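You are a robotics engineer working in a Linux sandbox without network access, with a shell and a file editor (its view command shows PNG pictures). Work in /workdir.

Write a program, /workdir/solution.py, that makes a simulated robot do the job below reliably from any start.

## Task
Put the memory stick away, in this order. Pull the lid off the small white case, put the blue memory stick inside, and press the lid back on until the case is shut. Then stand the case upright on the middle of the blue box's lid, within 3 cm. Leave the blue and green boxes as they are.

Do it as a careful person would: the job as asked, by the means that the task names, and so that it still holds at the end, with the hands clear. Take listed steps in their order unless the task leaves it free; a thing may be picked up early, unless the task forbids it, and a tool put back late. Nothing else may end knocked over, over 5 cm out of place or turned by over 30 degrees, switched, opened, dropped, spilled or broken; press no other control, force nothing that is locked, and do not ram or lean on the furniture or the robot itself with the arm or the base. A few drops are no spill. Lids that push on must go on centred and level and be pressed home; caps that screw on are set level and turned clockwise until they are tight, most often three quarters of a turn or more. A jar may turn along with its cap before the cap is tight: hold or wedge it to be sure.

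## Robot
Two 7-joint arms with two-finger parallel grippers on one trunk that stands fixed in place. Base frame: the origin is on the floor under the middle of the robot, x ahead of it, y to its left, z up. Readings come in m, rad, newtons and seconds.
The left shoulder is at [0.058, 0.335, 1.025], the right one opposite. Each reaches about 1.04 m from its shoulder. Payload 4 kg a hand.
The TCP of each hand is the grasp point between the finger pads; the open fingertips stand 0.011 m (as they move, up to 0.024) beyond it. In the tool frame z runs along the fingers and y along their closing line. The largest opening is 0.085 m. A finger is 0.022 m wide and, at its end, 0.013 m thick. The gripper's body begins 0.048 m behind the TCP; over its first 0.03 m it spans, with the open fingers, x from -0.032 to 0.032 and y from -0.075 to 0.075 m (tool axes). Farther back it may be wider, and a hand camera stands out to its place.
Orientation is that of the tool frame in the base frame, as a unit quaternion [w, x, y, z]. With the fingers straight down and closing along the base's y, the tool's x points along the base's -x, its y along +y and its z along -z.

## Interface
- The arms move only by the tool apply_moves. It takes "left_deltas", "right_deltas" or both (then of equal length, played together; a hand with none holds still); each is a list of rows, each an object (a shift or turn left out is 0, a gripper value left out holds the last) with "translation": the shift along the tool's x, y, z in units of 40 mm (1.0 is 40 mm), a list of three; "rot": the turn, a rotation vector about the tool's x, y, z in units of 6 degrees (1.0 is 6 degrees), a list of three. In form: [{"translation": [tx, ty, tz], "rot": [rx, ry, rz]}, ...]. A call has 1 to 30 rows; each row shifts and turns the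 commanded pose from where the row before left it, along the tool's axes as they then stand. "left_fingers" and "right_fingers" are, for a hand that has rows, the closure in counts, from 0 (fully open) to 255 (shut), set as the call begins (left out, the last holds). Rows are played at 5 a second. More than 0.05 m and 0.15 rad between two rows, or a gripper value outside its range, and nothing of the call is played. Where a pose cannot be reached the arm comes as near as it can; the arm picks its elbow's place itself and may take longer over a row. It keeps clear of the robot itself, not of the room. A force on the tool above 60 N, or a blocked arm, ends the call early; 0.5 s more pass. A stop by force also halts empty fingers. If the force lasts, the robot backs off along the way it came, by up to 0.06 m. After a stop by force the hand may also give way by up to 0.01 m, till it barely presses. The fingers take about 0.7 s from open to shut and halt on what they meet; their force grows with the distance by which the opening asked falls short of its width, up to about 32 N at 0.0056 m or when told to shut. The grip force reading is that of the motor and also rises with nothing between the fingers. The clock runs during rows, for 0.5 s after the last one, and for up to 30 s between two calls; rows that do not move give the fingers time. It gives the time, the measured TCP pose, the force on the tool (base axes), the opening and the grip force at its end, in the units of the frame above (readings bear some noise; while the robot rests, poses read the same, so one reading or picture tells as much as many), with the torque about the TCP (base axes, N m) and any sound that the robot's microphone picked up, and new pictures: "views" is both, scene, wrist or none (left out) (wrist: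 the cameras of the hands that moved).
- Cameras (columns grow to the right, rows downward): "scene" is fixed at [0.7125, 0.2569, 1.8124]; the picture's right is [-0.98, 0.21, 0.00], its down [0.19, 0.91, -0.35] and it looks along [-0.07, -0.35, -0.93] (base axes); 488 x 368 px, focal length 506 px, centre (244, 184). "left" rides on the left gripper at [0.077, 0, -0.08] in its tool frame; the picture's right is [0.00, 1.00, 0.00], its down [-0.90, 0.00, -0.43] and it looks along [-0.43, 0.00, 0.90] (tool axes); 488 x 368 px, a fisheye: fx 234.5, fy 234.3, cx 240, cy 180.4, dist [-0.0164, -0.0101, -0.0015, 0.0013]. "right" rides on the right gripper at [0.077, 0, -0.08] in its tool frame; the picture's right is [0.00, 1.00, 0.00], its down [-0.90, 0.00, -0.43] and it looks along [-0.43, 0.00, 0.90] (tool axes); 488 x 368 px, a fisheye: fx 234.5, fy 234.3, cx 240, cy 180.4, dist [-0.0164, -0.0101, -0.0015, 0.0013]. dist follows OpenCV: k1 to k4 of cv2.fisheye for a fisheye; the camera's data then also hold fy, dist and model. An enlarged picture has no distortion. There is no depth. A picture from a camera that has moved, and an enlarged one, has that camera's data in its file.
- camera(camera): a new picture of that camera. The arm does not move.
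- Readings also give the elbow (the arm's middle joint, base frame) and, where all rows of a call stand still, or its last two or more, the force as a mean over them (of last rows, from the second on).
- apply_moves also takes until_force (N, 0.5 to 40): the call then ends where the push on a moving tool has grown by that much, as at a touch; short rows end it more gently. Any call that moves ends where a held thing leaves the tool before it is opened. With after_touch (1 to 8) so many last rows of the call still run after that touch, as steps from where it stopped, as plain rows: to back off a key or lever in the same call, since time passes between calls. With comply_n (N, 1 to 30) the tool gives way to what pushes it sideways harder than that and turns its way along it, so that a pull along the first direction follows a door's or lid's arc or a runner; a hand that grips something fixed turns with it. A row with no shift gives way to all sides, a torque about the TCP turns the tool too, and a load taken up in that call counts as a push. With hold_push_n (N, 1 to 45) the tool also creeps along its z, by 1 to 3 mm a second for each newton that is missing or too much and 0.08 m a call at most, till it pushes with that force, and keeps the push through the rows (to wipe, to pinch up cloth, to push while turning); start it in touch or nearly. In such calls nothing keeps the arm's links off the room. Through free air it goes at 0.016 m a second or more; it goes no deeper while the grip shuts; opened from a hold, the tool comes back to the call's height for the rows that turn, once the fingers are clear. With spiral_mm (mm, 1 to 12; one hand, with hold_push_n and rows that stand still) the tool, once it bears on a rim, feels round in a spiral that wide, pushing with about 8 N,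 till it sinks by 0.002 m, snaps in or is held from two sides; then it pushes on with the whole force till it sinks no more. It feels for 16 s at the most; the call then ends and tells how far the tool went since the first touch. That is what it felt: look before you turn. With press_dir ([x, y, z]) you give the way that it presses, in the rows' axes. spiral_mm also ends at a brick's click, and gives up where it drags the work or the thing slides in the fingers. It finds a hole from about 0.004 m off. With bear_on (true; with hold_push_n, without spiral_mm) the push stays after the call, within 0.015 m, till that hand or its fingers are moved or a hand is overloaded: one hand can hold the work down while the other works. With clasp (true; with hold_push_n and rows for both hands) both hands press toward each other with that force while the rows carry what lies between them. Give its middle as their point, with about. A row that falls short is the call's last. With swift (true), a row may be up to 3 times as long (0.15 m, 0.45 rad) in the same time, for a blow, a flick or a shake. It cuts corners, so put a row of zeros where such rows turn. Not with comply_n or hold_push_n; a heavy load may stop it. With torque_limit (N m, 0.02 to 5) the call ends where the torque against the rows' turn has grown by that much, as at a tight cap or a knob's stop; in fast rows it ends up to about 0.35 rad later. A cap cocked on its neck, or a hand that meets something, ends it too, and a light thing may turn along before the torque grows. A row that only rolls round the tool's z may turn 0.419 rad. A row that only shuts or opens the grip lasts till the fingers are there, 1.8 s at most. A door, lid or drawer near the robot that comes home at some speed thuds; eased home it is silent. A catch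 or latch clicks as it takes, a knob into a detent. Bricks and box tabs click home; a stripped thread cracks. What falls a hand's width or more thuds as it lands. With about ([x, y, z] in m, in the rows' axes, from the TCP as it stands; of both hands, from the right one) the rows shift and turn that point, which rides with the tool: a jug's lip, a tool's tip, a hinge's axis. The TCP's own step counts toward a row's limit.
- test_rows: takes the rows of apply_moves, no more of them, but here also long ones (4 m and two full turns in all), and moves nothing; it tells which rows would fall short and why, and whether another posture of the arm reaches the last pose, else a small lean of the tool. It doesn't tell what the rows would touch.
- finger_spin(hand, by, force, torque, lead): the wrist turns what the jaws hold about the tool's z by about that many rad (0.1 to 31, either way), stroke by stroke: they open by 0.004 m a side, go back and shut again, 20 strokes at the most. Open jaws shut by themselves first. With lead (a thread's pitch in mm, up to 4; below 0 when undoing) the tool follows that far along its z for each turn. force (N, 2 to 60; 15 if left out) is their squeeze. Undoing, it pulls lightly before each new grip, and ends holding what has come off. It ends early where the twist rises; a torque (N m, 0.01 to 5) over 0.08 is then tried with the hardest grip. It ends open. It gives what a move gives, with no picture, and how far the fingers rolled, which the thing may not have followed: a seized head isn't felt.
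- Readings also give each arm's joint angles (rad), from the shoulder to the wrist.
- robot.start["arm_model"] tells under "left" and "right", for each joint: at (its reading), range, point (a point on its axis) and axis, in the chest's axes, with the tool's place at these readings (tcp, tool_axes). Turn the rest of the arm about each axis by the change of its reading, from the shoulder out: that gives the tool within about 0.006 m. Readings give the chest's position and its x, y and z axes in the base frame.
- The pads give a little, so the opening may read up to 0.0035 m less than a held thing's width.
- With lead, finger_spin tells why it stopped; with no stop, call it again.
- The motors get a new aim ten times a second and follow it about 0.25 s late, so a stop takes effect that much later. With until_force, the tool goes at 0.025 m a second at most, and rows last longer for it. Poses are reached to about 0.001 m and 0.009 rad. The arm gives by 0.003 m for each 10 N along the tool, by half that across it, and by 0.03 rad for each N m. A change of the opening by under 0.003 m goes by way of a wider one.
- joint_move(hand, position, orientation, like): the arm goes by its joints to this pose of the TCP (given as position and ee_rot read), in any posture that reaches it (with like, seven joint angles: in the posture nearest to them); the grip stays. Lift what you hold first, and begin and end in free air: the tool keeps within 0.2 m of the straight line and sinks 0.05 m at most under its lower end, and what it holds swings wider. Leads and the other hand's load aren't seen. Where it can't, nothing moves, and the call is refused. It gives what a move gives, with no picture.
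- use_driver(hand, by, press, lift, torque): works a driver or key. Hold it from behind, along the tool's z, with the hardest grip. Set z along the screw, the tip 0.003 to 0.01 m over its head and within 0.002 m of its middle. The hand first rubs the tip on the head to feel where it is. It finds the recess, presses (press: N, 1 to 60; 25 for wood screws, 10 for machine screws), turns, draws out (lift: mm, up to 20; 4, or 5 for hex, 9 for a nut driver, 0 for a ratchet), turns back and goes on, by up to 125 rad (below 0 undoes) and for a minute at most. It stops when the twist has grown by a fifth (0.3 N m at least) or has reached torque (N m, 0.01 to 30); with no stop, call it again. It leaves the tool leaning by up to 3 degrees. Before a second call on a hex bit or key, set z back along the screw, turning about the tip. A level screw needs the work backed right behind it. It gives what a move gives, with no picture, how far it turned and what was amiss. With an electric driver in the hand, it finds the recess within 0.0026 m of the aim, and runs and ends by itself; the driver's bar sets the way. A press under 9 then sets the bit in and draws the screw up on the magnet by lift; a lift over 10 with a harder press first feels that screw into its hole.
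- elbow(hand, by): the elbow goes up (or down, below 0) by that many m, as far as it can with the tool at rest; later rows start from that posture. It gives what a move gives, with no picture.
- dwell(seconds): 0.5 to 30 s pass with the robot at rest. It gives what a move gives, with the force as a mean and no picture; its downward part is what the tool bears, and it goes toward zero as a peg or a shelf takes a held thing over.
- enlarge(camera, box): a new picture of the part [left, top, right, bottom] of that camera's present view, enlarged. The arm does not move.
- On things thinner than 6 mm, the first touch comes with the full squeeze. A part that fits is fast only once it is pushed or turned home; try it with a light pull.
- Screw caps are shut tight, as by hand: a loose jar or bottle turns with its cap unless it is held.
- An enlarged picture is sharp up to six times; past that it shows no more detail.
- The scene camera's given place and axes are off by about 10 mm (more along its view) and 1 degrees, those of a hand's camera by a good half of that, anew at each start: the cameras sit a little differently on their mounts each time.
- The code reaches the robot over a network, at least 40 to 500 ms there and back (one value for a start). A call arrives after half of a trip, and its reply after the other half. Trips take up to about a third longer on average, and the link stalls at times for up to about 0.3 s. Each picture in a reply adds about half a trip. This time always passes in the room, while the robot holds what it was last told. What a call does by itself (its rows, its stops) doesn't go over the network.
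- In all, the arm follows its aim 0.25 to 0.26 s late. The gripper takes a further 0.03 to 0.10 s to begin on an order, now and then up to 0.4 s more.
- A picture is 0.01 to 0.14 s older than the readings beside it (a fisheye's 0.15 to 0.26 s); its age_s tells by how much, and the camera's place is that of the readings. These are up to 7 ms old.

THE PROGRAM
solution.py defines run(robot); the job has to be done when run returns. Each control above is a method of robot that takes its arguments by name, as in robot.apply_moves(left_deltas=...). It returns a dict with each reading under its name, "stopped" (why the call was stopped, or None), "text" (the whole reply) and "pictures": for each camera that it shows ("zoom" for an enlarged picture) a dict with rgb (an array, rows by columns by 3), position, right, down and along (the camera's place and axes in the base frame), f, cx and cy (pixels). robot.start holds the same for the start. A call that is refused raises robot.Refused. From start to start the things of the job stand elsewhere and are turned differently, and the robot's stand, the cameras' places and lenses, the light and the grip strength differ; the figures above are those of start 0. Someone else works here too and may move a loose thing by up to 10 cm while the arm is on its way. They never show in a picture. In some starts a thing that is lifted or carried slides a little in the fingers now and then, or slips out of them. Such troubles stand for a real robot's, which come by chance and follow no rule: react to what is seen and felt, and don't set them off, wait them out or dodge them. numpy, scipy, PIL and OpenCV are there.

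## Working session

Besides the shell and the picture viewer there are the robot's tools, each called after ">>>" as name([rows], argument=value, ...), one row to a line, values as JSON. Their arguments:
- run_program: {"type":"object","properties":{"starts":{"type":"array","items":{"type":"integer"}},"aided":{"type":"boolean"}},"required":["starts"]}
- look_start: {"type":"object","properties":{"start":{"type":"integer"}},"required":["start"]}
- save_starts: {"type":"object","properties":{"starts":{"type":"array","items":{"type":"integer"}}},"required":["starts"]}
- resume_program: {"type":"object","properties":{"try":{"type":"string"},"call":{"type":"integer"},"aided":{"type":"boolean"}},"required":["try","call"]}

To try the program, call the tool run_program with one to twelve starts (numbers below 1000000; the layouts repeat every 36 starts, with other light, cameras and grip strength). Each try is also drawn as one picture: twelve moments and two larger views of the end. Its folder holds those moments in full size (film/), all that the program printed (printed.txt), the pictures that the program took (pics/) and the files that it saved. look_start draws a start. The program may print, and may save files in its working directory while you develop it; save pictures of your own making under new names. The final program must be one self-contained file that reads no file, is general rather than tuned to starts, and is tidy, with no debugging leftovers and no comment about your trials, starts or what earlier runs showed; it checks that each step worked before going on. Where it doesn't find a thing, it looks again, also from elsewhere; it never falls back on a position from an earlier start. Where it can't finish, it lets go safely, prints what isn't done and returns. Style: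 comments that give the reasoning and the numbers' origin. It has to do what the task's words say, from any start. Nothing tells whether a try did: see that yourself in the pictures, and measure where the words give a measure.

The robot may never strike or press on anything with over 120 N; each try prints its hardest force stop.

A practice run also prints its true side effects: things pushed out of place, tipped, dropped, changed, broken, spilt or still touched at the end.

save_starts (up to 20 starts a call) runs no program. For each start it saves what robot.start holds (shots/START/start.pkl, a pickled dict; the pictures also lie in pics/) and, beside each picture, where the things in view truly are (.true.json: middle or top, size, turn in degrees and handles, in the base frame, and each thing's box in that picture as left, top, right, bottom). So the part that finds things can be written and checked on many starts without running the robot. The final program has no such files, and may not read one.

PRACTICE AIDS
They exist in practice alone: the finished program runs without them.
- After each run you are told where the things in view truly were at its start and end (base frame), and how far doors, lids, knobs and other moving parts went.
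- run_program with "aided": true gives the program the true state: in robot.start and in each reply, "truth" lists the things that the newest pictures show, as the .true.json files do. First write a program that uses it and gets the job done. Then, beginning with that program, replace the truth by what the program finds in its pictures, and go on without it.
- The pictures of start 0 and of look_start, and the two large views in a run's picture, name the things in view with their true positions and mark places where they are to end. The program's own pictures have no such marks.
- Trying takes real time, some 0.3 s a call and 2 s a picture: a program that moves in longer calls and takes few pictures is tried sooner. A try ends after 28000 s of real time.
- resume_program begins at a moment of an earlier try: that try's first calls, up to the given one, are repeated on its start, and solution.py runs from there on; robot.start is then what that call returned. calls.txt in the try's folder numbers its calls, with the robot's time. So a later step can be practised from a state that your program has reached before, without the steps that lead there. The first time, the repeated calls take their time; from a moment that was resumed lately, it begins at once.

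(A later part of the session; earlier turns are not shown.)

```bash
cd /workdir; cat src/a_head.py src/b_geom.py
```

```text
"""Put the memory stick into the white case, shut the case and stand it on the blue box.

The left hand holds the case from the side, on the table, at a spot that both arms reach.
The right hand pulls the lid off and lays it down, lowers the stick in, and presses the lid
back on. The left hand then stands the case on the blue box. Every grasp follows a fresh
look, and every step is checked by sight, touch or sound.

Lengths are in metres, angles in radians, forces in newtons. A pose is a 4x4 matrix in the
base frame.
"""
import collections
import functools
import itertools

import cv2
import numpy as np
from scipy.linalg import block_diag
from scipy.spatial.transform import Rotation


# ---------------------------------------------------------------------------- the things
# A thing's frame has its origin in the middle of its underside, x along its length (for the
# stick: toward the plug) and z up. Sizes are those of the things themselves.
SIZE = {'shut case': (0.058, 0.041, 0.075),
        'open case': (0.048, 0.034, 0.071),
        'lid': (0.058, 0.041, 0.010),
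        'stick': (0.058, 0.018, 0.009),         # 44 mm of blue body and 14 mm of plug
        'blue box': (0.122, 0.152, 0.112),
        'green box': (0.165, 0.160, 0.079),
        'button': (0.200, 0.200, 0.110)}        # room for the stop button's box at any turn
LID_SEAT = SIZE['shut case'][2] - SIZE['lid'][2]


class Setback(Exception):
    """A step did not work; the job looks at everything anew and goes on from there."""


# ---------------------------------------------------------------------------- poses
UP = np.array([0.0, 0.0, 1.0])
inverse = np.linalg.inv


def pose(position=(0, 0, 0), turn=(0, 0, 0)):
    """The pose with that position and that rotation vector."""
    T = np.eye(4)
    T[:3, :3] = cv2.Rodrigues(np.array(turn, float))[0]
    T[:3, 3] = position
    return T


def standing(position, yaw):
    return pose(position, yaw * UP)


def pointing(position, azimuth, pitch=np.pi / 2):
    """A tool pose with the fingers `pitch` below level and the camera toward `azimuth`."""
    return standing(position, azimuth) @ pose(turn=(0, np.pi / 2 - pitch, 0)).T @ pose(turn=(np.pi, 0, 0))


def moved(T, shift):
    T = T.copy()
    T[:3, 3] += shift
    return T


def backed(T, by):
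    return moved(T, -by * T[:3, 2])


def placed(T, points):
    return np.asarray(points) @ T[:3, :3].T + T[:3, 3]


def turn_of(T):
    return Rotation.from_matrix(T[:3, :3]).as_rotvec()


def bearing(vector):
    return np.arctan2(vector[1], vector[0])


def wrapped(angle):
    return (angle + np.pi) % (2 * np.pi) - np.pi


def distance(A, B):
    return np.linalg.norm(A[:3, 3] - B[:3, 3])


def angle(A, B):
    return np.linalg.norm(turn_of(inverse(A) @ B))


def upright(T):
    return T[2, 2] > np.cos(np.radians(12))


def between(A, B, step, turn):
    """Poses from A (left out) to B, at most `step` and `turn` apart."""
    rotation = turn_of(inverse(A) @ B)
    count = max(1, int(np.ceil(max(distance(A, B) / step, np.linalg.norm(rotation) / turn))))
    return [moved(A @ pose(turn=rotation * s), (B[:3, 3] - A[:3, 3]) * s)
            for s in np.arange(1, count + 1) / count]


def divided(start, path, step, turn):
    return [T for A, B in zip([start] + path, path) for T in between(A, B, step, turn)]


# ---------------------------------------------------------------------------- clearance
def fingertip(opening):
    """How far the tips stand beyond the TCP: on their 57 mm links, 11 mm open to 24 mm shut."""
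    return 0.024 - 0.057 + np.sqrt(0.057 ** 2 - (opening / 2 - 0.005) ** 2)


def hand_boxes(opening):
    """The hand as boxes (low corner, high corner) in the tool frame; the two pads come first.

    Pads and palm follow the data sheet; the rest is measured on the hand.
    """
    tip, half = fingertip(opening), opening / 2
    pads = [((-0.011, half, tip - 0.040), (0.011, half + 0.013, tip)),
            ((-0.011, -half - 0.013, tip - 0.040), (0.011, -half, tip))]
    return np.array(pads + [
        ((-0.014, -half - 0.033, tip - 0.066), (0.014, -half, tip - 0.040)),    # knuckles
        ((-0.014, half, tip - 0.066), (0.014, half + 0.033, tip - 0.040)),
        ((-0.020, -half - 0.012, -0.070), (0.020, half + 0.012, tip - 0.052)),  # inner links
        ((-0.014, -0.075, -0.095), (0.014, 0.075, -0.040)),                     # outer links
        ((-0.032, -0.040, -0.090), (0.032, 0.040, -0.048)),                     # palm
        ((-0.053, -0.053, -0.180), (0.053, 0.053, -0.080)),                     # housing
        ((-0.048, -0.048, -0.350), (0.048, 0.048, -0.180)),                     # wrist
        ((0.030, -0.016, -0.110), (0.092, 0.016, -0.072)),                      # camera
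        ((0.040, -0.046, -0.175), (0.070, 0.046, -0.140))])                     # sensor bar


def thing_box(name):
    x, y, z = SIZE[name]
    return np.array([(-x / 2, -y / 2, 0), (x / 2, y / 2, z)])


def middle(name, T):
    return placed(T, SIZE[name][2] / 2 * UP)


def top(name, T):
    return placed(T, SIZE[name][2] * UP)


def skin(box, spacing=0.014):
    """Points all over a box's faces."""
    axes = [np.linspace(a, b, int(np.ceil((b - a) / spacing)) + 1) for a, b in zip(*box)]
    grid = np.stack(np.meshgrid(*axes), -1).reshape(-1, 3)
    return grid[((grid == box[0]) | (grid == box[1])).any(axis=1)]


@functools.lru_cache(maxsize=None)
def hand_skin(opening_mm):
    """Points on the hand, and how many of the first belong to the pads."""
    parts = [skin(box) for box in hand_boxes(opening_mm / 1000)]
    return np.vstack(parts), len(parts[0]) + len(parts[1])


def gap(points, obstacles):
    """The least distance from the points to any (pose, box): below 0 inside one, 0.1 at most."""
    least, columns = 0.1, np.ascontiguousarray(points.T)
    for T, (low, high) in obstacles:
        centre = placed(T, (low + high) / 2)
        outside = np.abs(T[:3, :3].T @ (columns - centre[:, None])) - (high - low)[:, None] / 2
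        near = outside[:, outside.max(axis=0) < least]
        if near.size:
            lengths = np.linalg.norm(np.maximum(near, 0), axis=0) + np.minimum(near.max(axis=0), 0)
            least = min(least, lengths.min())
    return least
```

```bash
cd /workdir; cat src/e_hands.py | head -420
```

```text
# ---------------------------------------------------------------------------- grips
# The tool's pose in a thing's frame, and the thing's width between the pads.
Grip = collections.namedtuple('Grip', 'pose width')


def side_grips(pitch, height, back):
    """Grips on the case's body from its four sides, the two across its width first."""
    length, width, _ = SIZE['open case']
    return [Grip(standing((0, 0, 0), yaw) @ pointing((-back, 0, height), 0, np.radians(pitch)), across)
            for yaw, across in ((0, width), (np.pi, width), (QUARTER, length), (-QUARTER, length))]


def top_grips(x, z, width, yaws=(0, np.pi), rest=pose(), leans=(0, 20, -20, 35, 55)):
    """Grips from above at x, straight ones first, with the pads' lowest corner at z.

    Leaning farther toward its camera, the hand would see a flat thing nearly edge on.
    """
    grips = []
    for lean, yaw in itertools.product(np.radians(leans), yaws):
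        T = pointing((0, 0, 0), yaw, QUARTER - lean)
        tip = np.array([x, 0, z + 0.011 * abs(np.sin(lean))])
        grips.append(Grip(inverse(rest) @ moved(T, tip - placed(T, fingertip(width) * UP)), width))
    return grips


def stick_grips(rest, width):
    """Near an end, with the camera at that end, which is uppermost when the stick hangs; then lengthwise."""
    return (top_grips(-0.021, 0.001, width, [np.pi], rest) + top_grips(0.010, 0.001, width, [0], rest)
            + top_grips(0, 0.001, 0.058, ENDS, rest))


def rolled(grips):
    return [Grip(grip.pose @ pose(turn=np.pi * UP), grip.width) for grip in grips]


def ajar(grip):
    """An opening with 14 mm to spare on each side."""
    return min(grip.width + 0.028, WIDE_OPEN)


# The hand's housing is 53 mm thick at 80 mm behind the TCP. At 17 degrees it clears the table
# by 9 mm and the fingers stay below the lid; at 30 degrees it also clears the stick and the lid.
STEADY = side_grips(17, 0.036, 0.012)[:2]
BODY_GRIPS = side_grips(30, 0.030, 0.018) + side_grips(17, 0.036, 0.012)
UNDERHAND = side_grips(0, 0.036, 0.012) + side_grips(-30, 0.045, 0.018)
TUMBLED = UNDERHAND + rolled(BODY_GRIPS + UNDERHAND)        # for a case on its side or head
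ENDS = (QUARTER, -QUARTER)                  # a grip on the two ends suits what lies alongside the boxes
GRIPS = {'shut case': BODY_GRIPS + TUMBLED + top_grips(0, 0.055, 0.041),
         'open case': BODY_GRIPS + TUMBLED + top_grips(0, 0.051, 0.034),
         'lid': [grip for rest in RESTS['lid'] for grip in top_grips(0, 0.001, 0.041, rest=rest)
                 + top_grips(0, 0.001, 0.058, ENDS, rest)],
         'stick': stick_grips(pose(), 0.018)
         + [grip for rest in (RESTS['stick'][1], RESTS['stick'][1] @ pose(0.009 * UP, (np.pi, 0, 0)))
            for grip in stick_grips(rest, 0.009)]
         + [grip for rest in RESTS['stick'][2:]
            for grip in top_grips(middle('stick', rest)[0], 0.040, 0.018, rest=rest)]}

# ---------------------------------------------------------------------------- handling things
# A thing to be moved. goals(arm, grip) lists poses for it, the best first. They may lie on
# or in a target, which is looked at again while the thing waits `rise` above and `aside`.
Errand = collections.namedtuple('Errand', 'name goals target rise aside', defaults=(None, 0.016, 0.0))

MARGINS = (0.02, 0.008, 0.002)              # room round the hand: ample, enough, the least
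SAG = 0.02                                  # the case can slide that far before its lid meets the pads
STANDOFF = 0.07                             # from here the open fingers are clear of any thing


class Hands:
    """Picks things up, carries them and sets them down, clear of everything else."""

    def __init__(self, robot):
        self.troubles = (Setback, robot.Refused)
        self.left, self.right = Arm(robot, 'left'), Arm(robot, 'right')
        self.eyes = Eyes(robot, {'left': self.left, 'right': self.right})
        self.at = self.eyes.at
        self.barred = []                    # (arm, pose) that the arm was not able to get to

    def other(self, arm):
        return self.right if arm is self.left else self.left

    # ---- room
    def things(self, *without):
        return [(T, thing_box(name)) for name, T in self.at.items() if name not in without]

    def clear(self, arm, T, opening, margin, *without):
        """Whether the hand can be at T. The other hand counts only if it cannot be sent home."""
        points, pads = hand_skin(round(opening * 1000))
        heights = points @ T[2, :3] + T[2, 3] - self.eyes.table
        if heights[:pads].min() < -0.001 or heights[pads:].min() < 0.005 or arm.spare_reach(T) < 0.01:
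            return False
        if any(arm is owner and distance(T, S) < 0.03 and angle(T, S) < 0.15 for owner, S in self.barred):
            return False
        points, other = placed(T, points), self.other(arm)
        points[:pads, 2] += MARGINS[2]      # the pads may come right down to a box's top, as to the table
        return gap(points, self.things(*without) + (other.boxes() if other.grip else [])) > margin

    def suits(self, arm, T, grip, margin, *without):
        """Whether the hand can hold a thing at T, and come and go along its fingers."""
        stages = ((0, grip.width), (STANDOFF, ajar(grip)), (0, ajar(grip)))
        return all(self.clear(arm, backed(T @ grip.pose, by), opening, margin, *without) for by, opening in stages)

    def places(self, name, near, rests=(pose(),)):
        """Poses for a thing on the table, nearest to a pose first, but rather not by the edge or crowded.

        No loose thing reaches farther than 0.036 m from its middle, so 0.05 m is the least room.
        """
        found, others, heading = [], self.things(name), bearing(near[:3, 1]) - QUARTER
        for x, y in itertools.product(np.arange(0.36, 0.76, 0.025), np.arange(-0.3, 0.31, 0.025)):
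            point = np.array([x, y, self.eyes.table])
            inland, room = self.eyes.inland(point), gap(point[None], others)
            if min(inland, room) > 0.05:
                cost = np.hypot(*(point - near[:3, 3])[:2]) + 2 * max(0, 0.11 - inland) + 5 * max(0, 0.075 - room)
                found += [(cost + 0.05 * abs(np.sin(turn)) + 0.001 * abs(turn), standing(point, heading + turn))
                          for turn in np.radians(np.arange(-180, 180, 22.5))]
        return [T @ rest for rest in rests for _, T in sorted(found, key=lambda place: place[0])]

    def to_table(self, name, places):
        """An errand to one of these places. They follow what is learnt of the table's height."""
        table = self.eyes.table
        return Errand(name, lambda arm, grip: [moved(T, (self.eyes.table - table) * UP) for T in places])

    # ---- planning
    def goal(self, arm, grip, errand, margins):
        """The first goal that the arm can serve with this grip, at the widest margin, or None."""
        without = (errand.name, errand.target) if errand.target in WHITE else (errand.name,)
        return next((T for margin, T in itertools.product(margins, errand.goals(arm, grip))
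                     if self.suits(arm, T, grip, margin, *without)), None)

    def plan(self, errand, start):
        """A free arm and a grip that suit the thing both at `start` and at a goal, or None.

        The cost weighs room, the grip's rank and the arm's ease. The left hand is the case's.
        """
        usual = self.left if errand.name.endswith('case') else self.right
        # Rather than squeeze past the hand that holds the case, that hand lets go.
        margins = list(zip(MARGINS, (0, 1, 4)))[:2 if self.left.grip else 3]
        options = [(squeeze + rank // 2 * 0.5 + 0.5 * (arm is not usual) + arm.strain(start @ grip.pose), arm, grip, margin)
                   for arm in (self.left, self.right) if not arm.grip
                   for rank, grip in enumerate(GRIPS[errand.name]) for margin, squeeze in margins]
        least, best = np.inf, None
        for cost, arm, grip, margin in sorted(options, key=lambda option: option[0]):
            if cost < least and self.suits(arm, start, grip, margin, errand.name):
                goal = self.goal(arm, grip, errand, [margin])
                if goal is not None:
                    twist = arm.angles(goal @ grip.pose)[0] - arm.angles(start @ grip.pose)[0]
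                    cost += arm.strain(goal @ grip.pose) + 0.2 * abs(twist)
                    if cost < least:
                        least, best = cost, (arm, grip)
        return best

    def stopover(self, errand):
        """An errand that leaves the thing where a second grip can take it on to its goal, or None."""
        name, margin = errand.name, MARGINS[1]
        ways = list(itertools.product((self.left, self.right), GRIPS[name]))
        first = [(arm, grip) for arm, grip in ways if self.suits(arm, self.at[name], grip, MARGINS[2], name)]
        second = [(arm, grip) for arm, grip in ways if self.goal(arm, grip, errand, [margin]) is not None]
        for T in self.places(name, pose((0.55, 0, 0)), RESTS[name][:1 if name == 'stick' else 3]):
            if all(any(self.suits(arm, T, grip, margin, name) for arm, grip in leg) for leg in (first, second)):
                return self.to_table(name, [T])
        return None

    # ---- moving through free air
    def travel(self, arm, goal, opening=None, onward=()):
        """Go by the lowest route at the widest margin, which near its ends is what they allow."""
        if not self.other(arm).grip and goal is not arm.home:
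            self.park(self.other(arm))
        if distance(arm.aim, goal) > 0.1 or angle(arm.aim, goal) > 0.5:
            if arm.wound_up() and not arm.grip and goal is not arm.home:
                self.park(arm)
            if arm.aim[2, 2] < -0.8:        # with level fingers a low elbow is the better posture
                arm.raise_elbow()
        obstacles = self.things() + self.other(arm).boxes()
        hand = hand_skin(round(max(arm.opening, opening or 0) * 1000))[0]
        load = placed(inverse(arm.grip.pose), skin(thing_box(arm.load))) if arm.load else hand[:0]

        def room(T):
            """Round hand and load, and round the load should it slide down between the pads."""
            there = placed(T, np.vstack([hand, load]))
            return np.array([min(gap(there, obstacles), there[:, 2].min() - self.eyes.table + 0.008),
                             gap(placed(T, load) - SAG * UP, obstacles)])

        ends = [(T, room(T) - 0.002) for T in (arm.aim, goal)]

        def free(T, margin):
            near_ends = np.min([least + 0.25 * distance(T, end) for end, least in ends], axis=0)
            return (room(T) > np.minimum(margin, near_ends)).all()

        routes = (path for margin in MARGINS for path in arm.routes(goal)
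                  if all(arm.spare_reach(T) > -0.01 for T in path[3:-1])
                  and all(free(T, margin) for T in divided(arm.aim, path, 0.02, 0.15)))
        for path in itertools.islice(routes, 8):
            if arm.can_follow(path + list(onward)):
                arm.follow(path, 0.025 if arm.load else 0.035, opening=opening)
                return
        self.barred.append((arm, goal))
        raise Setback(f'the {arm.side} arm finds no free way')

    def park(self, arm):
        if distance(arm.aim, arm.home) > 0.01 or angle(arm.aim, arm.home) > 0.1:
            try:
                self.travel(arm, arm.home, WIDE_OPEN)
            except self.troubles:
                arm.unwind()
            if arm.wound_up():
                arm.unwind()

    def look_from(self, arm, point, pitch, reach):
        """Aim the hand's camera at a point from `reach` away, if there is room for that."""
        for turn in np.radians([0, 30, -30, 60, -60, 90, -90]):
            T = pointing((0, 0, 0), bearing(point - arm.shoulder) + turn, np.radians(pitch))
            T = moved(T, point - placed(T @ self.eyes.mounts[arm.side], reach * UP))
            if self.clear(arm, T, WIDE_OPEN, 0.025):
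                self.travel(arm, T, WIDE_OPEN)
                return True
        return False

    # ---- looking
    def see(self, name, cameras, every=False):
        if not self.eyes.locate(name, cameras, every):
            raise Setback(f'the {name} is not to be seen')
        return self.at[name]

    def outlooks(self):
        """Change the cameras' views step by step, beginning with the hands that may be in the way."""
        yield
        self.let_go()
        yield
        for spot in ((0, 0, 0), (0.05, 0.2, 0), (-0.1, 0, 0), (0.05, -0.2, 0)):
            for arm in (self.right, self.left):
                if self.look_from(arm, AHEAD + spot, 50, 0.42):
                    yield

    def find(self, *names):
        """Find a thing, from more places if need be. Of several names, the best fitting one holds."""
        for _ in self.outlooks():
            evidence = {name: self.eyes.locate(name, CAMERAS, every=True) for name in names}
            best = max(names, key=evidence.get)
            if evidence[best]:
                for name in set(names) - {best}:
                    self.at.pop(name, None)
                return best
        raise Setback(f'the {names[0]} is nowhere to be seen')

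    # ---- taking
    def grasp(self, arm, name, grip):
        """Close in on a thing, with a look at each stage. False if it was moved on the way."""
        planned = self.at[name]
        self.travel(arm, backed(planned @ grip.pose, STANDOFF), ajar(grip), [planned @ grip.pose])
        outside = arm.aim
        self.see(name, (arm.side, 'scene', self.other(arm).side), every=name != 'stick')
        for by in (0.03, 0, 0):
            if distance(self.at[name], planned) > 0.015 or angle(self.at[name], planned) > 0.2:
                arm.follow([outside], 0.01)
                return False
            self.reach(arm, name, backed(self.at[name] @ grip.pose, by))
            self.eyes.locate(name, (arm.side, 'scene'))
        self.pinch(arm, name, grip)
        self.eyes.locate(name, (arm.side,))     # the pads have centred it
        arm.grip = Grip(inverse(self.at[name]) @ arm.pose, grip.width)
        return True

    def reach(self, arm, name, T):
        if arm.feel(arm.toward(T), 4, 0.004):
            raise Setback(f'the {arm.side} hand touched something on its way to the {name}')

    def pinch(self, arm, name, grip):
        arm.grip = grip
        arm.fingers(0)
        if abs(arm.opening - grip.width) > 0.004:
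            self.release(arm)
            raise Setback(f'the {arm.side} fingers did not close on the {name}')

    def take_over(self, arm):
        """Take the other hand's load from it in the air, with the grip that twists the wrist least."""
        giver = self.other(arm)
        name, T = giver.load, giver.held()
        grips = [grip for grip in GRIPS[name] if self.suits(arm, T, grip, MARGINS[1])]
        if not grips:
            raise Setback(f'the {arm.side} hand cannot take over the {name}')
        grip = min(grips, key=lambda grip: abs(arm.angles(T @ grip.pose)[0]) - 5 * grip.pose[2, 2] ** 2)
        self.travel(arm, backed(T @ grip.pose, STANDOFF), ajar(grip), [T @ grip.pose])
        giver.wait()
        self.weigh_up(giver)
        self.reach(arm, name, giver.held() @ grip.pose)
        self.pinch(arm, name, grip)
        self.release(giver)
        arm.load = name

    def lift(self, arm, name):
        arm.load = name
        del self.at[name]
        arm.follow([moved(arm.aim, 0.016 * UP)], 0.006)

    def drag(self, name):
        """Draw a thing that no grip suits 60 mm toward open table, under the edge of the shut fingertips."""
        body, others = placed(self.at[name], skin(thing_box(name))), self.things(name)
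        crest = np.append(middle(name, self.at[name])[:2], body[:, 2].max())
        turns = np.radians(np.arange(0, 360, 20))
        shifts = [placed(standing((0, 0, 0), turn), (0.06, 0, 0)) for turn in turns]
        shifts = [shift for shift in shifts if self.eyes.inland(crest + shift) > 0.05
                  and min(gap(body + s * shift, others) for s in (0.3, 0.6, 1)) > min(gap(body, others), 0.01)]
        shifts.sort(key=lambda shift: np.linalg.norm(crest + shift - AHEAD) - 2 * gap(body + shift, others))
        for margin, shift, pitch, turn, arm in itertools.product(
                MARGINS, shifts[:5], np.radians([80, 60, 40]), turns, (self.right, self.left)):
            T = pointing(crest, turn, pitch) @ pose((0.011, 0, -fingertip(0)))
            above = moved(T, 0.02 * UP)
            if all(self.clear(arm, S, 0, margin, name) for S in (T, above, moved(T, shift / 2), moved(T, shift))):
                arm.fingers(0)
                self.travel(arm, above)
                if arm.feel(arm.toward(moved(T, -0.006 * UP)), 3):
                    pressed = moved(arm.aim, -0.002 * UP)       # about 8 N, by the arm's give
                    arm.follow([pressed, moved(pressed, shift)], 0.004)
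                    self.at[name] = moved(self.at[name], shift)
                arm.follow([moved(arm.aim, 0.02 * UP)], 0.005)
                self.find(name)
                return
        raise Setback(f'no hand can get at the {name}')

    def fetch(self, errand):
        """Pick a thing up in a way that suits its errand. Returns the arm that has it."""
        for _ in range(6):
            plan = self.plan(errand, self.at[errand.name])
            if plan:
                if self.grasp(plan[0], errand.name, plan[1]):
                    self.lift(plan[0], errand.name)
                    return plan[0]
            elif self.left.grip:
                self.release(self.left)
            elif halfway := self.stopover(errand):
                self.put(self.fetch(halfway), halfway)
            else:
                self.drag(errand.name)
        raise Setback(f'no hand gets hold of the {errand.name}')

    # ---- bringing
    def weigh_up(self, arm):
        """Make sure of the load, and note how it has slid between the pads."""
        if abs(arm.opening - arm.grip.width) > 0.004:
            raise Setback(f'the {arm.load} has slipped from its grip')
        found = self.eyes.glimpse(arm.load, arm.side, arm.held())
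        if found:
            arm.grip = Grip(inverse(found.pose) @ arm.pose, arm.grip.width)

    def carry(self, arm, errand):
        """Bring the load up to a goal, till a look at both changes nothing. Returns that goal."""
        self.weigh_up(arm)
        for looks in range(6):
            goal = self.goal(arm, arm.grip, errand, MARGINS)
            if goal is None and self.other(arm).grip:
                self.release(self.other(arm))
                goal = self.goal(arm, arm.grip, errand, MARGINS)
            if goal is None:
                raise Setback(f'the {arm.side} hand cannot bring the {errand.name} to its place')
            tool = goal @ arm.grip.pose
            side = tool[:3, 1] * np.sign(tool[:3, 1] @ (arm.shoulder - tool[:3, 3]))
            standby = moved(tool, errand.rise * UP + errand.aside * side)
            if looks and distance(arm.aim, standby) < 0.006 and angle(arm.aim, standby) < 0.1:
                return goal
            self.travel(arm, standby, onward=[tool])
            self.weigh_up(arm)
            if errand.target == 'blue box':     # too near for the hand's own camera
                self.see(errand.target, ('scene', self.other(arm).side))
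            elif errand.target and not self.other(arm).grip or errand.aside:
                self.see(errand.target, (arm.side, self.other(arm).side, 'scene'))
        raise Setback(f'the {errand.name} does not come to rest over its place')

    def put(self, arm, errand):
        """Carry the load to a goal, lower it till it is borne, let go and look at it."""
        goal = self.carry(arm, errand)
        if not arm.feel(arm.toward(moved(goal @ arm.grip.pose, -0.012 * UP)), 2.5, 0.0012):
            raise Setback(f'nothing bears the {errand.name}')
        self.at[errand.name] = goal
        self.release(arm)
        self.see(errand.name, (arm.side, 'scene', self.other(arm).side), every=True)

    def shift(self, name, places):
        errand = self.to_table(name, places)
        self.put(self.fetch(errand), errand)

    # ---- letting go
    def release(self, arm):
        """Open the fingers and draw them back the way they point."""
        if arm.grip:
            arm.fingers(ajar(arm.grip))
        arm.grip = arm.load = None
        arm.play(between(arm.aim, moved(backed(arm.aim, STANDOFF), 0.008 * UP), 0.012, 1))

    def unload(self, arm):
        """Set a load down on free table or, failing that, straight below."""
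        try:
            arm.follow([moved(arm.aim, 0.03 * UP)], 0.006)
            places = self.places(arm.load, arm.held(), RESTS[arm.load][:3])
            self.put(arm, self.to_table(arm.load, places))
        except self.troubles:
            if arm.load and arm.opening > 0.004:
                arm.play(between(arm.aim, moved(arm.aim, -0.3 * UP), 0.003, 1), until_force=2.5)

    def let_go(self):
        """Put down what is carried, let go of what is held, and send both hands home."""
        for arm in (self.right, self.left):
            arm.wait()
            if arm.load and arm.opening > 0.004:
                self.unload(arm)
            if arm.grip or arm.pose[2, 3] < self.eyes.table + 0.12:
                self.release(arm)
        for arm in (self.right, self.left):
            try:
                self.park(arm)
            except self.troubles as trouble:
                print(f'Setback: {trouble}.')
```

```bash
cd /workdir; cat src/f_job.py src/d_arm.py
```

```text
# ---------------------------------------------------------------------------- the job
ATTEMPTS = 10
PRESS = 13                                  # the lid snaps home at 11 N and slides in the pads from 15 N
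LID_GRIPS = top_grips(0, LID_SEAT + 0.001, 0.041)[:2]       # on the shut case, to go with STEADY


def turned(arm, grip, point, T=pose()):
    """A pose at a point, at every turn about the vertical; first where the fingers point a little inward."""
    poses = [standing(point, yaw) @ T for yaw in np.radians(np.arange(0, 360, 15))]
    return sorted(poses, key=lambda S: abs(arm.angles(S @ grip.pose)[0] - 0.6 * arm.inward))


class Job(Hands):
    """The steps of the job. After a setback they are taken up from what the cameras show."""

    def __init__(self, robot):
        super().__init__(robot)
        self.filled = False                 # the stick was let go inside the case
        self.shut = False                   # and the lid was pressed home over it
        self.touched = False                # the shut case's height was felt

    def work(self):
        self.survey()
        if 'shut case' in self.at and not self.shut:
            self.open_case()
        if 'open case' in self.at:
            self.fill_case()
            self.close_case()
        self.deliver()

    def undone(self):
        steps = ['put the stick into the case'] * (not self.filled) + ['shut the case'] * (not self.shut)
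        return ', '.join(steps + ['stand the case on the blue box'])

    # ---- what is where
    def survey(self):
        self.find('blue box')
        if self.eyes.table_outline is None:
            self.eyes.find_table()
            self.eyes.find_button()
        if not self.eyes.locate('green box', CAMERAS, every=True):
            self.at['green box'] = moved(self.at['blue box'], -SIZE['green box'][2] * UP)   # it bears the blue one
        if self.find('shut case', *['open case'] * self.touched) == 'open case':
            self.shut = False
            self.find('lid')
        else:
            self.at.pop('lid', None)
        if not self.touched:
            self.find('stick')
        elif not self.shut and not self.eyes.locate('stick', CAMERAS, every=True):
            self.at.pop('stick', None)

    # ---- holding the case
    def steadying(self, name, T, margin, play):
        """The STEADY grip that suits the case at T and leaves its top to the right hand, or None.

        The left arm is at ease with its fingers 0.9 rad inward, give or take the `play`.
        """
        if upright(T) and T[2, 3] < self.eyes.table + 0.01:
            for grip, lid_grip in zip(STEADY, LID_GRIPS):
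                if (abs(self.left.angles(T @ grip.pose)[0] + 0.9) < play
                        and self.right.spare_reach(backed(T @ lid_grip.pose, STANDOFF)) > margin
                        and self.suits(self.left, T, grip, margin, name)
                        and self.suits(self.right, T, lid_grip, margin, name)):
                    return grip
        return None

    def settle(self, name):
        """Shift the case, if need be, to where both hands reach it. Returns its STEADY grip."""
        for _ in range(4):
            grip = self.steadying(name, self.at[name], 0.012, 0.55)
            if grip:
                return grip
            places = self.places(name, self.at[name])
            spots = (T for room in ((0.03, 0.3), (0.02, 0.42)) for T in places if self.steadying(name, T, *room))
            spots = list(itertools.islice(spots, 60))
            loose = sorted({'stick', 'lid'} & set(self.at), key=lambda thing: -self.at[thing][1, 3])
            if spots or not loose:
                self.shift(name, spots)
            else:                           # what lies in the left hand's way goes to the right
                self.shift(loose[0], self.places(loose[0], pose((0.6, -0.3, 0)), RESTS[loose[0]][:2]))
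        raise Setback(f'the {name} does not stay where it was put')

    def steady(self, name):
        """Hold the case on the table with the left hand."""
        if not any(self.left.grip or self.grasp(self.left, name, self.settle(name)) for _ in range(4)):
            raise Setback(f'the {name} does not stay where it was seen')

    def get_bearings(self, arm, name):
        """A close look from another side than the grasp's shows how the hand's camera sits."""
        if self.look_from(arm, middle(name, self.at[name]), 60, 0.24):
            self.see(name, (arm.side, 'scene', self.other(arm).side), every=True)

    def tap(self, arm, force=2.5):
        """Come down on the lid's middle with shut fingertips. Returns the height where they stop."""
        tips = top('shut case', self.at['shut case']) + fingertip(0) * UP
        T = pointing(tips, bearing(arm.pose[:3, 0]))
        arm.follow([arm.toward(moved(T, 0.014 * UP))], 0.01, opening=0)
        if not arm.feel(arm.toward(moved(T, -0.02 * UP)), 2.5):
            raise Setback('the lid is not where it was seen')
        height = arm.pose[2, 3] - fingertip(0)
        if force > 2.5:
            arm.feel(moved(arm.aim, -0.02 * UP), force)
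        arm.follow([moved(T, 0.014 * UP)], 0.005)
        return height

    # ---- the steps
    def open_case(self):
        arm = self.right
        if not self.touched:
            self.park(self.left)
            self.get_bearings(self.left, 'shut case')
        self.steady('shut case')
        grip = max(LID_GRIPS, key=lambda grip: grip.pose[:3, 0] @ self.left.grip.pose[:3, 2])
        if not self.touched:
            self.get_bearings(arm, 'shut case')
            self.travel(arm, backed(self.at['shut case'] @ grip.pose, STANDOFF), ajar(grip))
            self.see('shut case', ('right', 'left', 'scene'), every=True)
            self.eyes.touched_table(self.tap(arm) - SIZE['shut case'][2])
            self.touched = True
        if not self.grasp(arm, 'shut case', grip):
            raise Setback('the case moved in the left hand')
        # The lid comes off at about 6 N, within 10 mm; 2 mm a row keep the jerk small.
        arm.load, arm.grip = 'lid', Grip(moved(arm.grip.pose, -LID_SEAT * UP), grip.width)
        self.at['open case'] = self.at.pop('shut case')
        arm.follow([moved(arm.aim, 0.022 * UP)], 0.002)
        self.put(arm, self.to_table('lid', self.places('lid', arm.held())))
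        self.see('open case', CAMERAS[::-1])

    def over_opening(self, arm, grip):
        """The stick hanging in the case's middle by its held end, the pads 4 mm above the rim."""
        if grip.width > 0.03:               # held lengthwise
            return []
        hand, pads = hand_skin(round(ajar(grip) * 1000))
        hand = placed(grip.pose, hand)
        hang = pose(turn=(0, -np.sign(hand[:pads, 0].mean()) * QUARTER, 0)) @ pose(-middle('stick', pose()))
        hand = placed(hang, hand)
        lowest = hand[np.hypot(hand[:, 0], hand[:, 1]) < 0.045, 2].min()    # of what is over the case
        return turned(arm, grip, top('open case', self.at['open case']) + (0.004 - lowest) * UP, hang)

    def look_inside(self):
        """Look straight down into the case: the camera is tilted 25 degrees from the fingers."""
        for arm in (self.right, self.left):
            if not arm.grip and self.look_from(arm, top('open case', self.at['open case']), 65, 0.19):
                self.see('open case', (arm.side, 'scene'))
                self.filled = self.eyes.stick_inside(arm.side)
                return self.filled
        raise Setback('no hand can look into the case')

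    def fill_case(self):
        if not self.left.grip:
            self.settle('open case')
        if 'stick' not in self.at and self.look_inside():
            return
        self.filled = False
        self.find('stick')
        # Its lower end hangs 35 mm deep at the goal, so it waits 50 mm higher, and more in case it slides.
        errand = Errand('stick', self.over_opening, 'open case', rise=0.05 + SAG)
        arm = self.fetch(errand)
        tool = self.carry(arm, errand) @ arm.grip.pose
        arm.follow([arm.toward(moved(tool, errand.rise * UP))], 0.005)
        if arm.feel(arm.toward(tool), 3, 0.003) and arm.pose[2, 3] > tool[2, 3] + 0.015:
            raise Setback('the stick met the rim')
        self.release(arm)
        if not self.look_inside():
            raise Setback('the stick is not in the case')

    def on_rim(self, arm, grip):
        """The lid's two poses on the case, for a grip across it that is straight enough to press with."""
        seat = moved(self.at['open case'], LID_SEAT * UP)
        suitable = -grip.pose[2, 2] > np.cos(np.radians(15)) and grip.width < 0.05
        return [seat, seat @ half_turn('lid')] if suitable else []

    def held_out(self, arm, grip):
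        """The lid's top toward the other hand, the camera uppermost, and both hands above the case."""
        rolls = [pose(turn=(-arm.inward * QUARTER, 0, 0)) @ pose(turn=k * QUARTER * UP) for k in range(4)]
        facing = max(rolls, key=lambda T: (T @ grip.pose)[2, 0])
        return [moved(facing, AHEAD + (-nearer, 0, height)) for height in (0.18, 0.25) for nearer in (0, 0.05)]

    def turn_lid_over(self):
        """No one grip can turn an upturned lid all the way, so each hand turns it half of it."""
        self.let_go()
        errand = Errand('lid', self.held_out)
        giver = self.fetch(errand)
        self.carry(giver, errand)
        self.take_over(self.other(giver))
        on_the_right = self.places('lid', moved(self.at['open case'], (0, -0.1, 0)))
        self.put(self.other(giver), self.to_table('lid', on_the_right))
        if not upright(self.at['lid']):
            raise Setback('the lid still lies upside down')

    def close_case(self):
        self.find('lid')
        if not upright(self.at['lid']):
            self.turn_lid_over()
        self.steady('open case')
        # The lid waits beside the case, where it hides nothing of the rim.
        errand = Errand('lid', self.on_rim, 'open case', rise=0.02, aside=0.06)
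        arm = self.fetch(errand)
        for _ in range(3):
            tool = self.carry(arm, errand) @ arm.grip.pose
            arm.follow([moved(tool, errand.rise * UP)], 0.012)
            arm.feel(arm.toward(moved(tool, 0.009 * UP)), 3, 0.003)
            arm.heard = ''
            arm.feel(arm.toward(moved(tool, -0.008 * UP)), 3)
            # In its seat the lid bears 1 to 3 mm high, on the rim 5 mm; from there it feels its way in.
            if arm.pose[2, 3] < tool[2, 3] + 0.0042:
                arm.feel(moved(arm.aim, -0.02 * UP), PRESS)
            else:
                arm.play([arm.aim] * 3, hold_push_n=PRESS, spiral_mm=4)
            if 'snap' in arm.heard:
                break
            arm.follow([moved(tool, errand.rise * UP)], 0.004)
        else:
            raise Setback('the lid does not find its seat')
        self.at['shut case'] = self.at.pop('open case')
        self.release(arm)
        self.see('shut case', (arm.side, self.other(arm).side, 'scene'))
        self.tap(arm, 20)
        if self.tap(arm) > self.eyes.table + SIZE['shut case'][2] + 0.0012:
            raise Setback('the lid stands higher than it did at first')
        self.shut = True
        self.release(arm)

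    def on_box(self, arm, grip):
        return turned(arm, grip, top('blue box', self.at['blue box']))

    def delivered(self):
        """Whether the case stands on the box's middle; 2 of the 3 cm, as the cameras may be off."""
        case = self.at['shut case']
        return upright(case) and distance(case, pose(top('blue box', self.at['blue box']))) < 0.02

    def deliver(self):
        errand = Errand('shut case', self.on_box, 'blue box', rise=0.016 + SAG)
        if self.left.grip:
            self.lift(self.left, 'shut case')
            self.put(self.left, errand)
        elif not self.delivered():
            self.put(self.fetch(errand), errand)
        self.let_go()
        self.see('blue box', CAMERAS, every=True)
        self.see('shut case', CAMERAS, every=True)
        if not self.delivered():
            raise Setback('the case does not stand on the middle of the box')


def run(robot):
    job = Job(robot)
    for _ in range(ATTEMPTS):
        try:
            job.work()
            print('Done: the stick is in the shut case, which stands on the blue box.')
            return
        except job.troubles as trouble:
            print(f'Setback: {trouble}.')
            job.let_go()
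    print(f'Not done: {job.undone()}.')

# ---------------------------------------------------------------------------- the arms
ROW_SHIFT, ROW_TURN = 0.040, np.radians(6)  # the units of a row
WIDE_OPEN = 0.085
WRIST_TO_TCP = 0.310                        # from the arm model: joint 6 to the TCP
ARM_SPAN = (0.29, 0.715)                    # shoulder to wrist: links of 0.42 and 0.31 m, elbow bent
HOME_JOINTS = [-0.44, 0.23, 0.05, 1.57, -0.82, 1.27, 1.57]      # either arm at rest, elbow up
TWIST_LIMIT = np.radians(160)               # joint 7 ends at 175 degrees


class Arm:
    """One arm: what it last read, what it was last told, and what it holds."""

    def __init__(self, robot, side):
        self.robot, self.side = robot, side
        self.inward = -1 if side == 'left' else 1       # the sense of y, and of a turn, toward the other arm
        self.shoulder = np.array([0.058, -0.335 * self.inward, 1.025])
        # At rest the hand is high up at its own side, with its camera on the table's middle.
        # Any nearer, the elbow would stand right over the shoulder, where joints 1 and 3 spin.
        self.home = pointing((0.56, -0.34 * self.inward, 1.15), np.radians(50 * self.inward), np.radians(45))
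        self.grip = None                    # how the fingers hold a thing, if they do
        self.load = None                    # that thing's name, once it is lifted
        self.heard = ''
        self.read(robot.start)
        self.aim = self.pose                # rows count from the commanded pose

    def read(self, reply):
        w, x, y, z = reply[self.side + '_ee_rot']
        self.pose = pose(reply[self.side + '_position'], Rotation.from_quat([x, y, z, w]).as_rotvec())
        self.opening = reply[self.side + '_opening']
        self.elbow = np.array(reply[self.side + '_elbow'])
        self.joints = np.array(reply[self.side + '_joint angles'])
        self.heard += ' '.join(line for line in reply['text'].splitlines() if line.startswith('heard'))

    @staticmethod
    def rows(start, poses):
        steps = [inverse(A) @ B for A, B in zip([start] + poses, poses)]
        return [{'translation': (S[:3, 3] / ROW_SHIFT).tolist(), 'rot': (turn_of(S) / ROW_TURN).tolist()}
                for S in steps]

    def play(self, poses, opening=None, **options):
        """Play one row per pose. Returns why the arm stopped early, or None."""
        if opening is not None:
            options[self.side + '_fingers'] = int(round(255 * max(0, 1 - opening / WIDE_OPEN)))
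        for first in range(0, len(poses), 30):
            part = poses[first:first + 30]
            reply = self.robot.apply_moves(**{self.side + '_deltas': self.rows(self.aim, part)}, **options)
            self.read(reply)
            self.aim = part[-1]
            stop = reply['stopped'] or ('out of reach' if 'out of reach' in reply['text'] else None)
            if stop:
                self.wait()
                self.aim = self.pose
                return stop
        return None

    def wait(self, seconds=0.5):
        self.read(self.robot.dwell(seconds=seconds))

    def follow(self, path, step=0.035, **options):
        """Go along the poses in free air and come to rest; a stop is a setback."""
        poses = divided(self.aim, path, step, min(0.13, 5 * step))
        stop = self.play(poses + poses[-1:] * 2, **options)
        if stop:
            raise Setback(f'the {self.side} arm stopped: {stop}')

    def feel(self, target, force, step=0.001):
        """Creep toward the target until the push grows by `force`. Tells whether it did."""
        stop = self.play(divided(self.aim, [target], step, 0.02) + [target], until_force=force)
        if stop and 'as much as was asked' not in stop:
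            raise Setback(f'the {self.side} arm stopped: {stop}')
        return bool(stop)

    def toward(self, T):
        """The aim that brings the tool to T nearby, allowing for how far it now misses its aim."""
        return T @ inverse(self.pose) @ self.aim

    def held(self):
        """The pose of the thing between the pads."""
        return self.pose @ inverse(self.grip.pose)

    def fingers(self, opening):
        self.play([self.aim] * 2, opening)

    def raise_elbow(self):
        """The elbow drifts from move to move, and the range of the hand's twist with it."""
        self.read(self.robot.elbow(hand=self.side, by=0.4))

    def wound_up(self):
        """Whether the shoulder or the wrist has turned over at its straight posture, or is about to."""
        return self.joints[1] < 0 or self.joints[5] < np.radians(15) or abs(self.joints[4]) > np.radians(110)

    def unwind(self):
        """Rise by feel to home's height and go there by the joints, into its usual posture."""
        above = moved(self.aim, max(0, (self.home - self.aim)[2, 3]) * UP)
        self.play(between(self.aim, above, 0.01, 1), until_force=4)
        if self.pose[2, 3] < self.home[2, 3] - 0.05:
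            raise Setback(f'the {self.side} arm cannot get clear')
        x, y, z, w = Rotation.from_matrix(self.home[:3, :3]).as_quat()
        self.read(self.robot.joint_move(hand=self.side, position=self.home[:3, 3].tolist(),
                                        orientation=[w, x, y, z], like=HOME_JOINTS))
        self.aim = self.home

    def can_follow(self, path):
        rows = self.rows(self.aim, path)
        return 'fall short' not in self.robot.test_rows(**{self.side + '_deltas': rows})['text']

    def angles(self, T):
        """Split a tool pose into a twist about the vertical and a lean from straight down.

        The twist counts from the way the arm reaches. It is what joint 7 has to turn, so a
        path along which it changes evenly never crosses that joint's end.
        """
        axis = np.cross(-UP, T[:3, 2])
        lean = axis / max(np.linalg.norm(axis), 1e-9) * np.arccos(np.clip(-T[2, 2], -1, 1))
        azimuth = bearing((pose(turn=-lean) @ T)[:3, 0])
        outward = bearing(T[:3, 3] - self.shoulder)
        twist = wrapped(azimuth - outward)
        return twist, outward + twist, placed(standing((0, 0, 0), -azimuth), lean)

    def spare_reach(self, T):
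        """How far inside the arm's span the pose lies; below 0 if it is out of reach."""
        span = np.linalg.norm(placed(T, (0, 0, -WRIST_TO_TCP)) - self.shoulder)
        spare = min(span - ARM_SPAN[0], ARM_SPAN[1] - span)
        return -1.0 if spare > -0.02 and abs(self.angles(T)[0]) > TWIST_LIMIT else spare

    def strain(self, T):
        """Level fingers come easily only if they point inward; else the elbow has to cross over."""
        return 1.5 * np.hypot(*T[:2, 2]) * max(0, 0.3 - self.inward * self.angles(T)[0])

    def routes(self, goal):
        """Paths to the goal, the lowest first, so that a thing that slips does not fall far.

        The hand turns about its TCP or, where that swings the wrist out of reach, about the wrist.
        """
        start = self.aim
        (_, azimuth0, lean0), (_, azimuth1, lean1) = self.angles(start), self.angles(goal)

        def at(pivot, position, twisted, leaned):
            T = standing(position, azimuth0 + twisted * (azimuth1 - azimuth0))
            T = T @ pose(turn=lean0 + leaned * (lean1 - lean0)) @ pose(turn=(np.pi, 0, 0))
            return moved(T, pivot * T[:3, 2] * (1, 1, 0))

        s = np.linspace(0, 1, 13)
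        early, late = np.minimum(2 * s, 1), np.maximum(2 * s - 1, 0)
        # Twisting sweeps least room while the fingers point down.
        twist, lean = (early, late) if np.linalg.norm(lean0) < np.linalg.norm(lean1) else (late, early)
        timings = [(s, s, s), (s, twist, lean), (late, early, early), (early, late, late)]
        heights = min(start[2, 3], goal[2, 3]) + np.array([0, 0.02, 0.04, 0.07, 0.1, 0.14, 0.18, 0.22, 0.26, 0.3])
        for pivot, height, timing in itertools.product((0, WRIST_TO_TCP), heights, timings):
            a, b = (np.append(backed(T, pivot)[:2, 3], max(T[2, 3], height)) for T in (start, goal))
            path = [at(pivot, a + gone * (b - a), twisted, leaned) for gone, twisted, leaned in zip(*timing)]
            yield path[:1] + path + path[-1:] + [goal]      # a pause keeps the corners from being cut

    def boxes(self):
        """The hand and the forearm as obstacles for the other arm."""
        wrist = placed(self.pose, (0, 0, -WRIST_TO_TCP))
        along = self.elbow - wrist
        forearm = pointing(wrist, bearing(along), -np.arcsin(along[2] / np.linalg.norm(along)))
        return [(self.pose, box) for box in hand_boxes(self.opening)] + [
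            (forearm, np.array([(-0.05, -0.05, 0), (0.05, 0.05, np.linalg.norm(along))]))]
```

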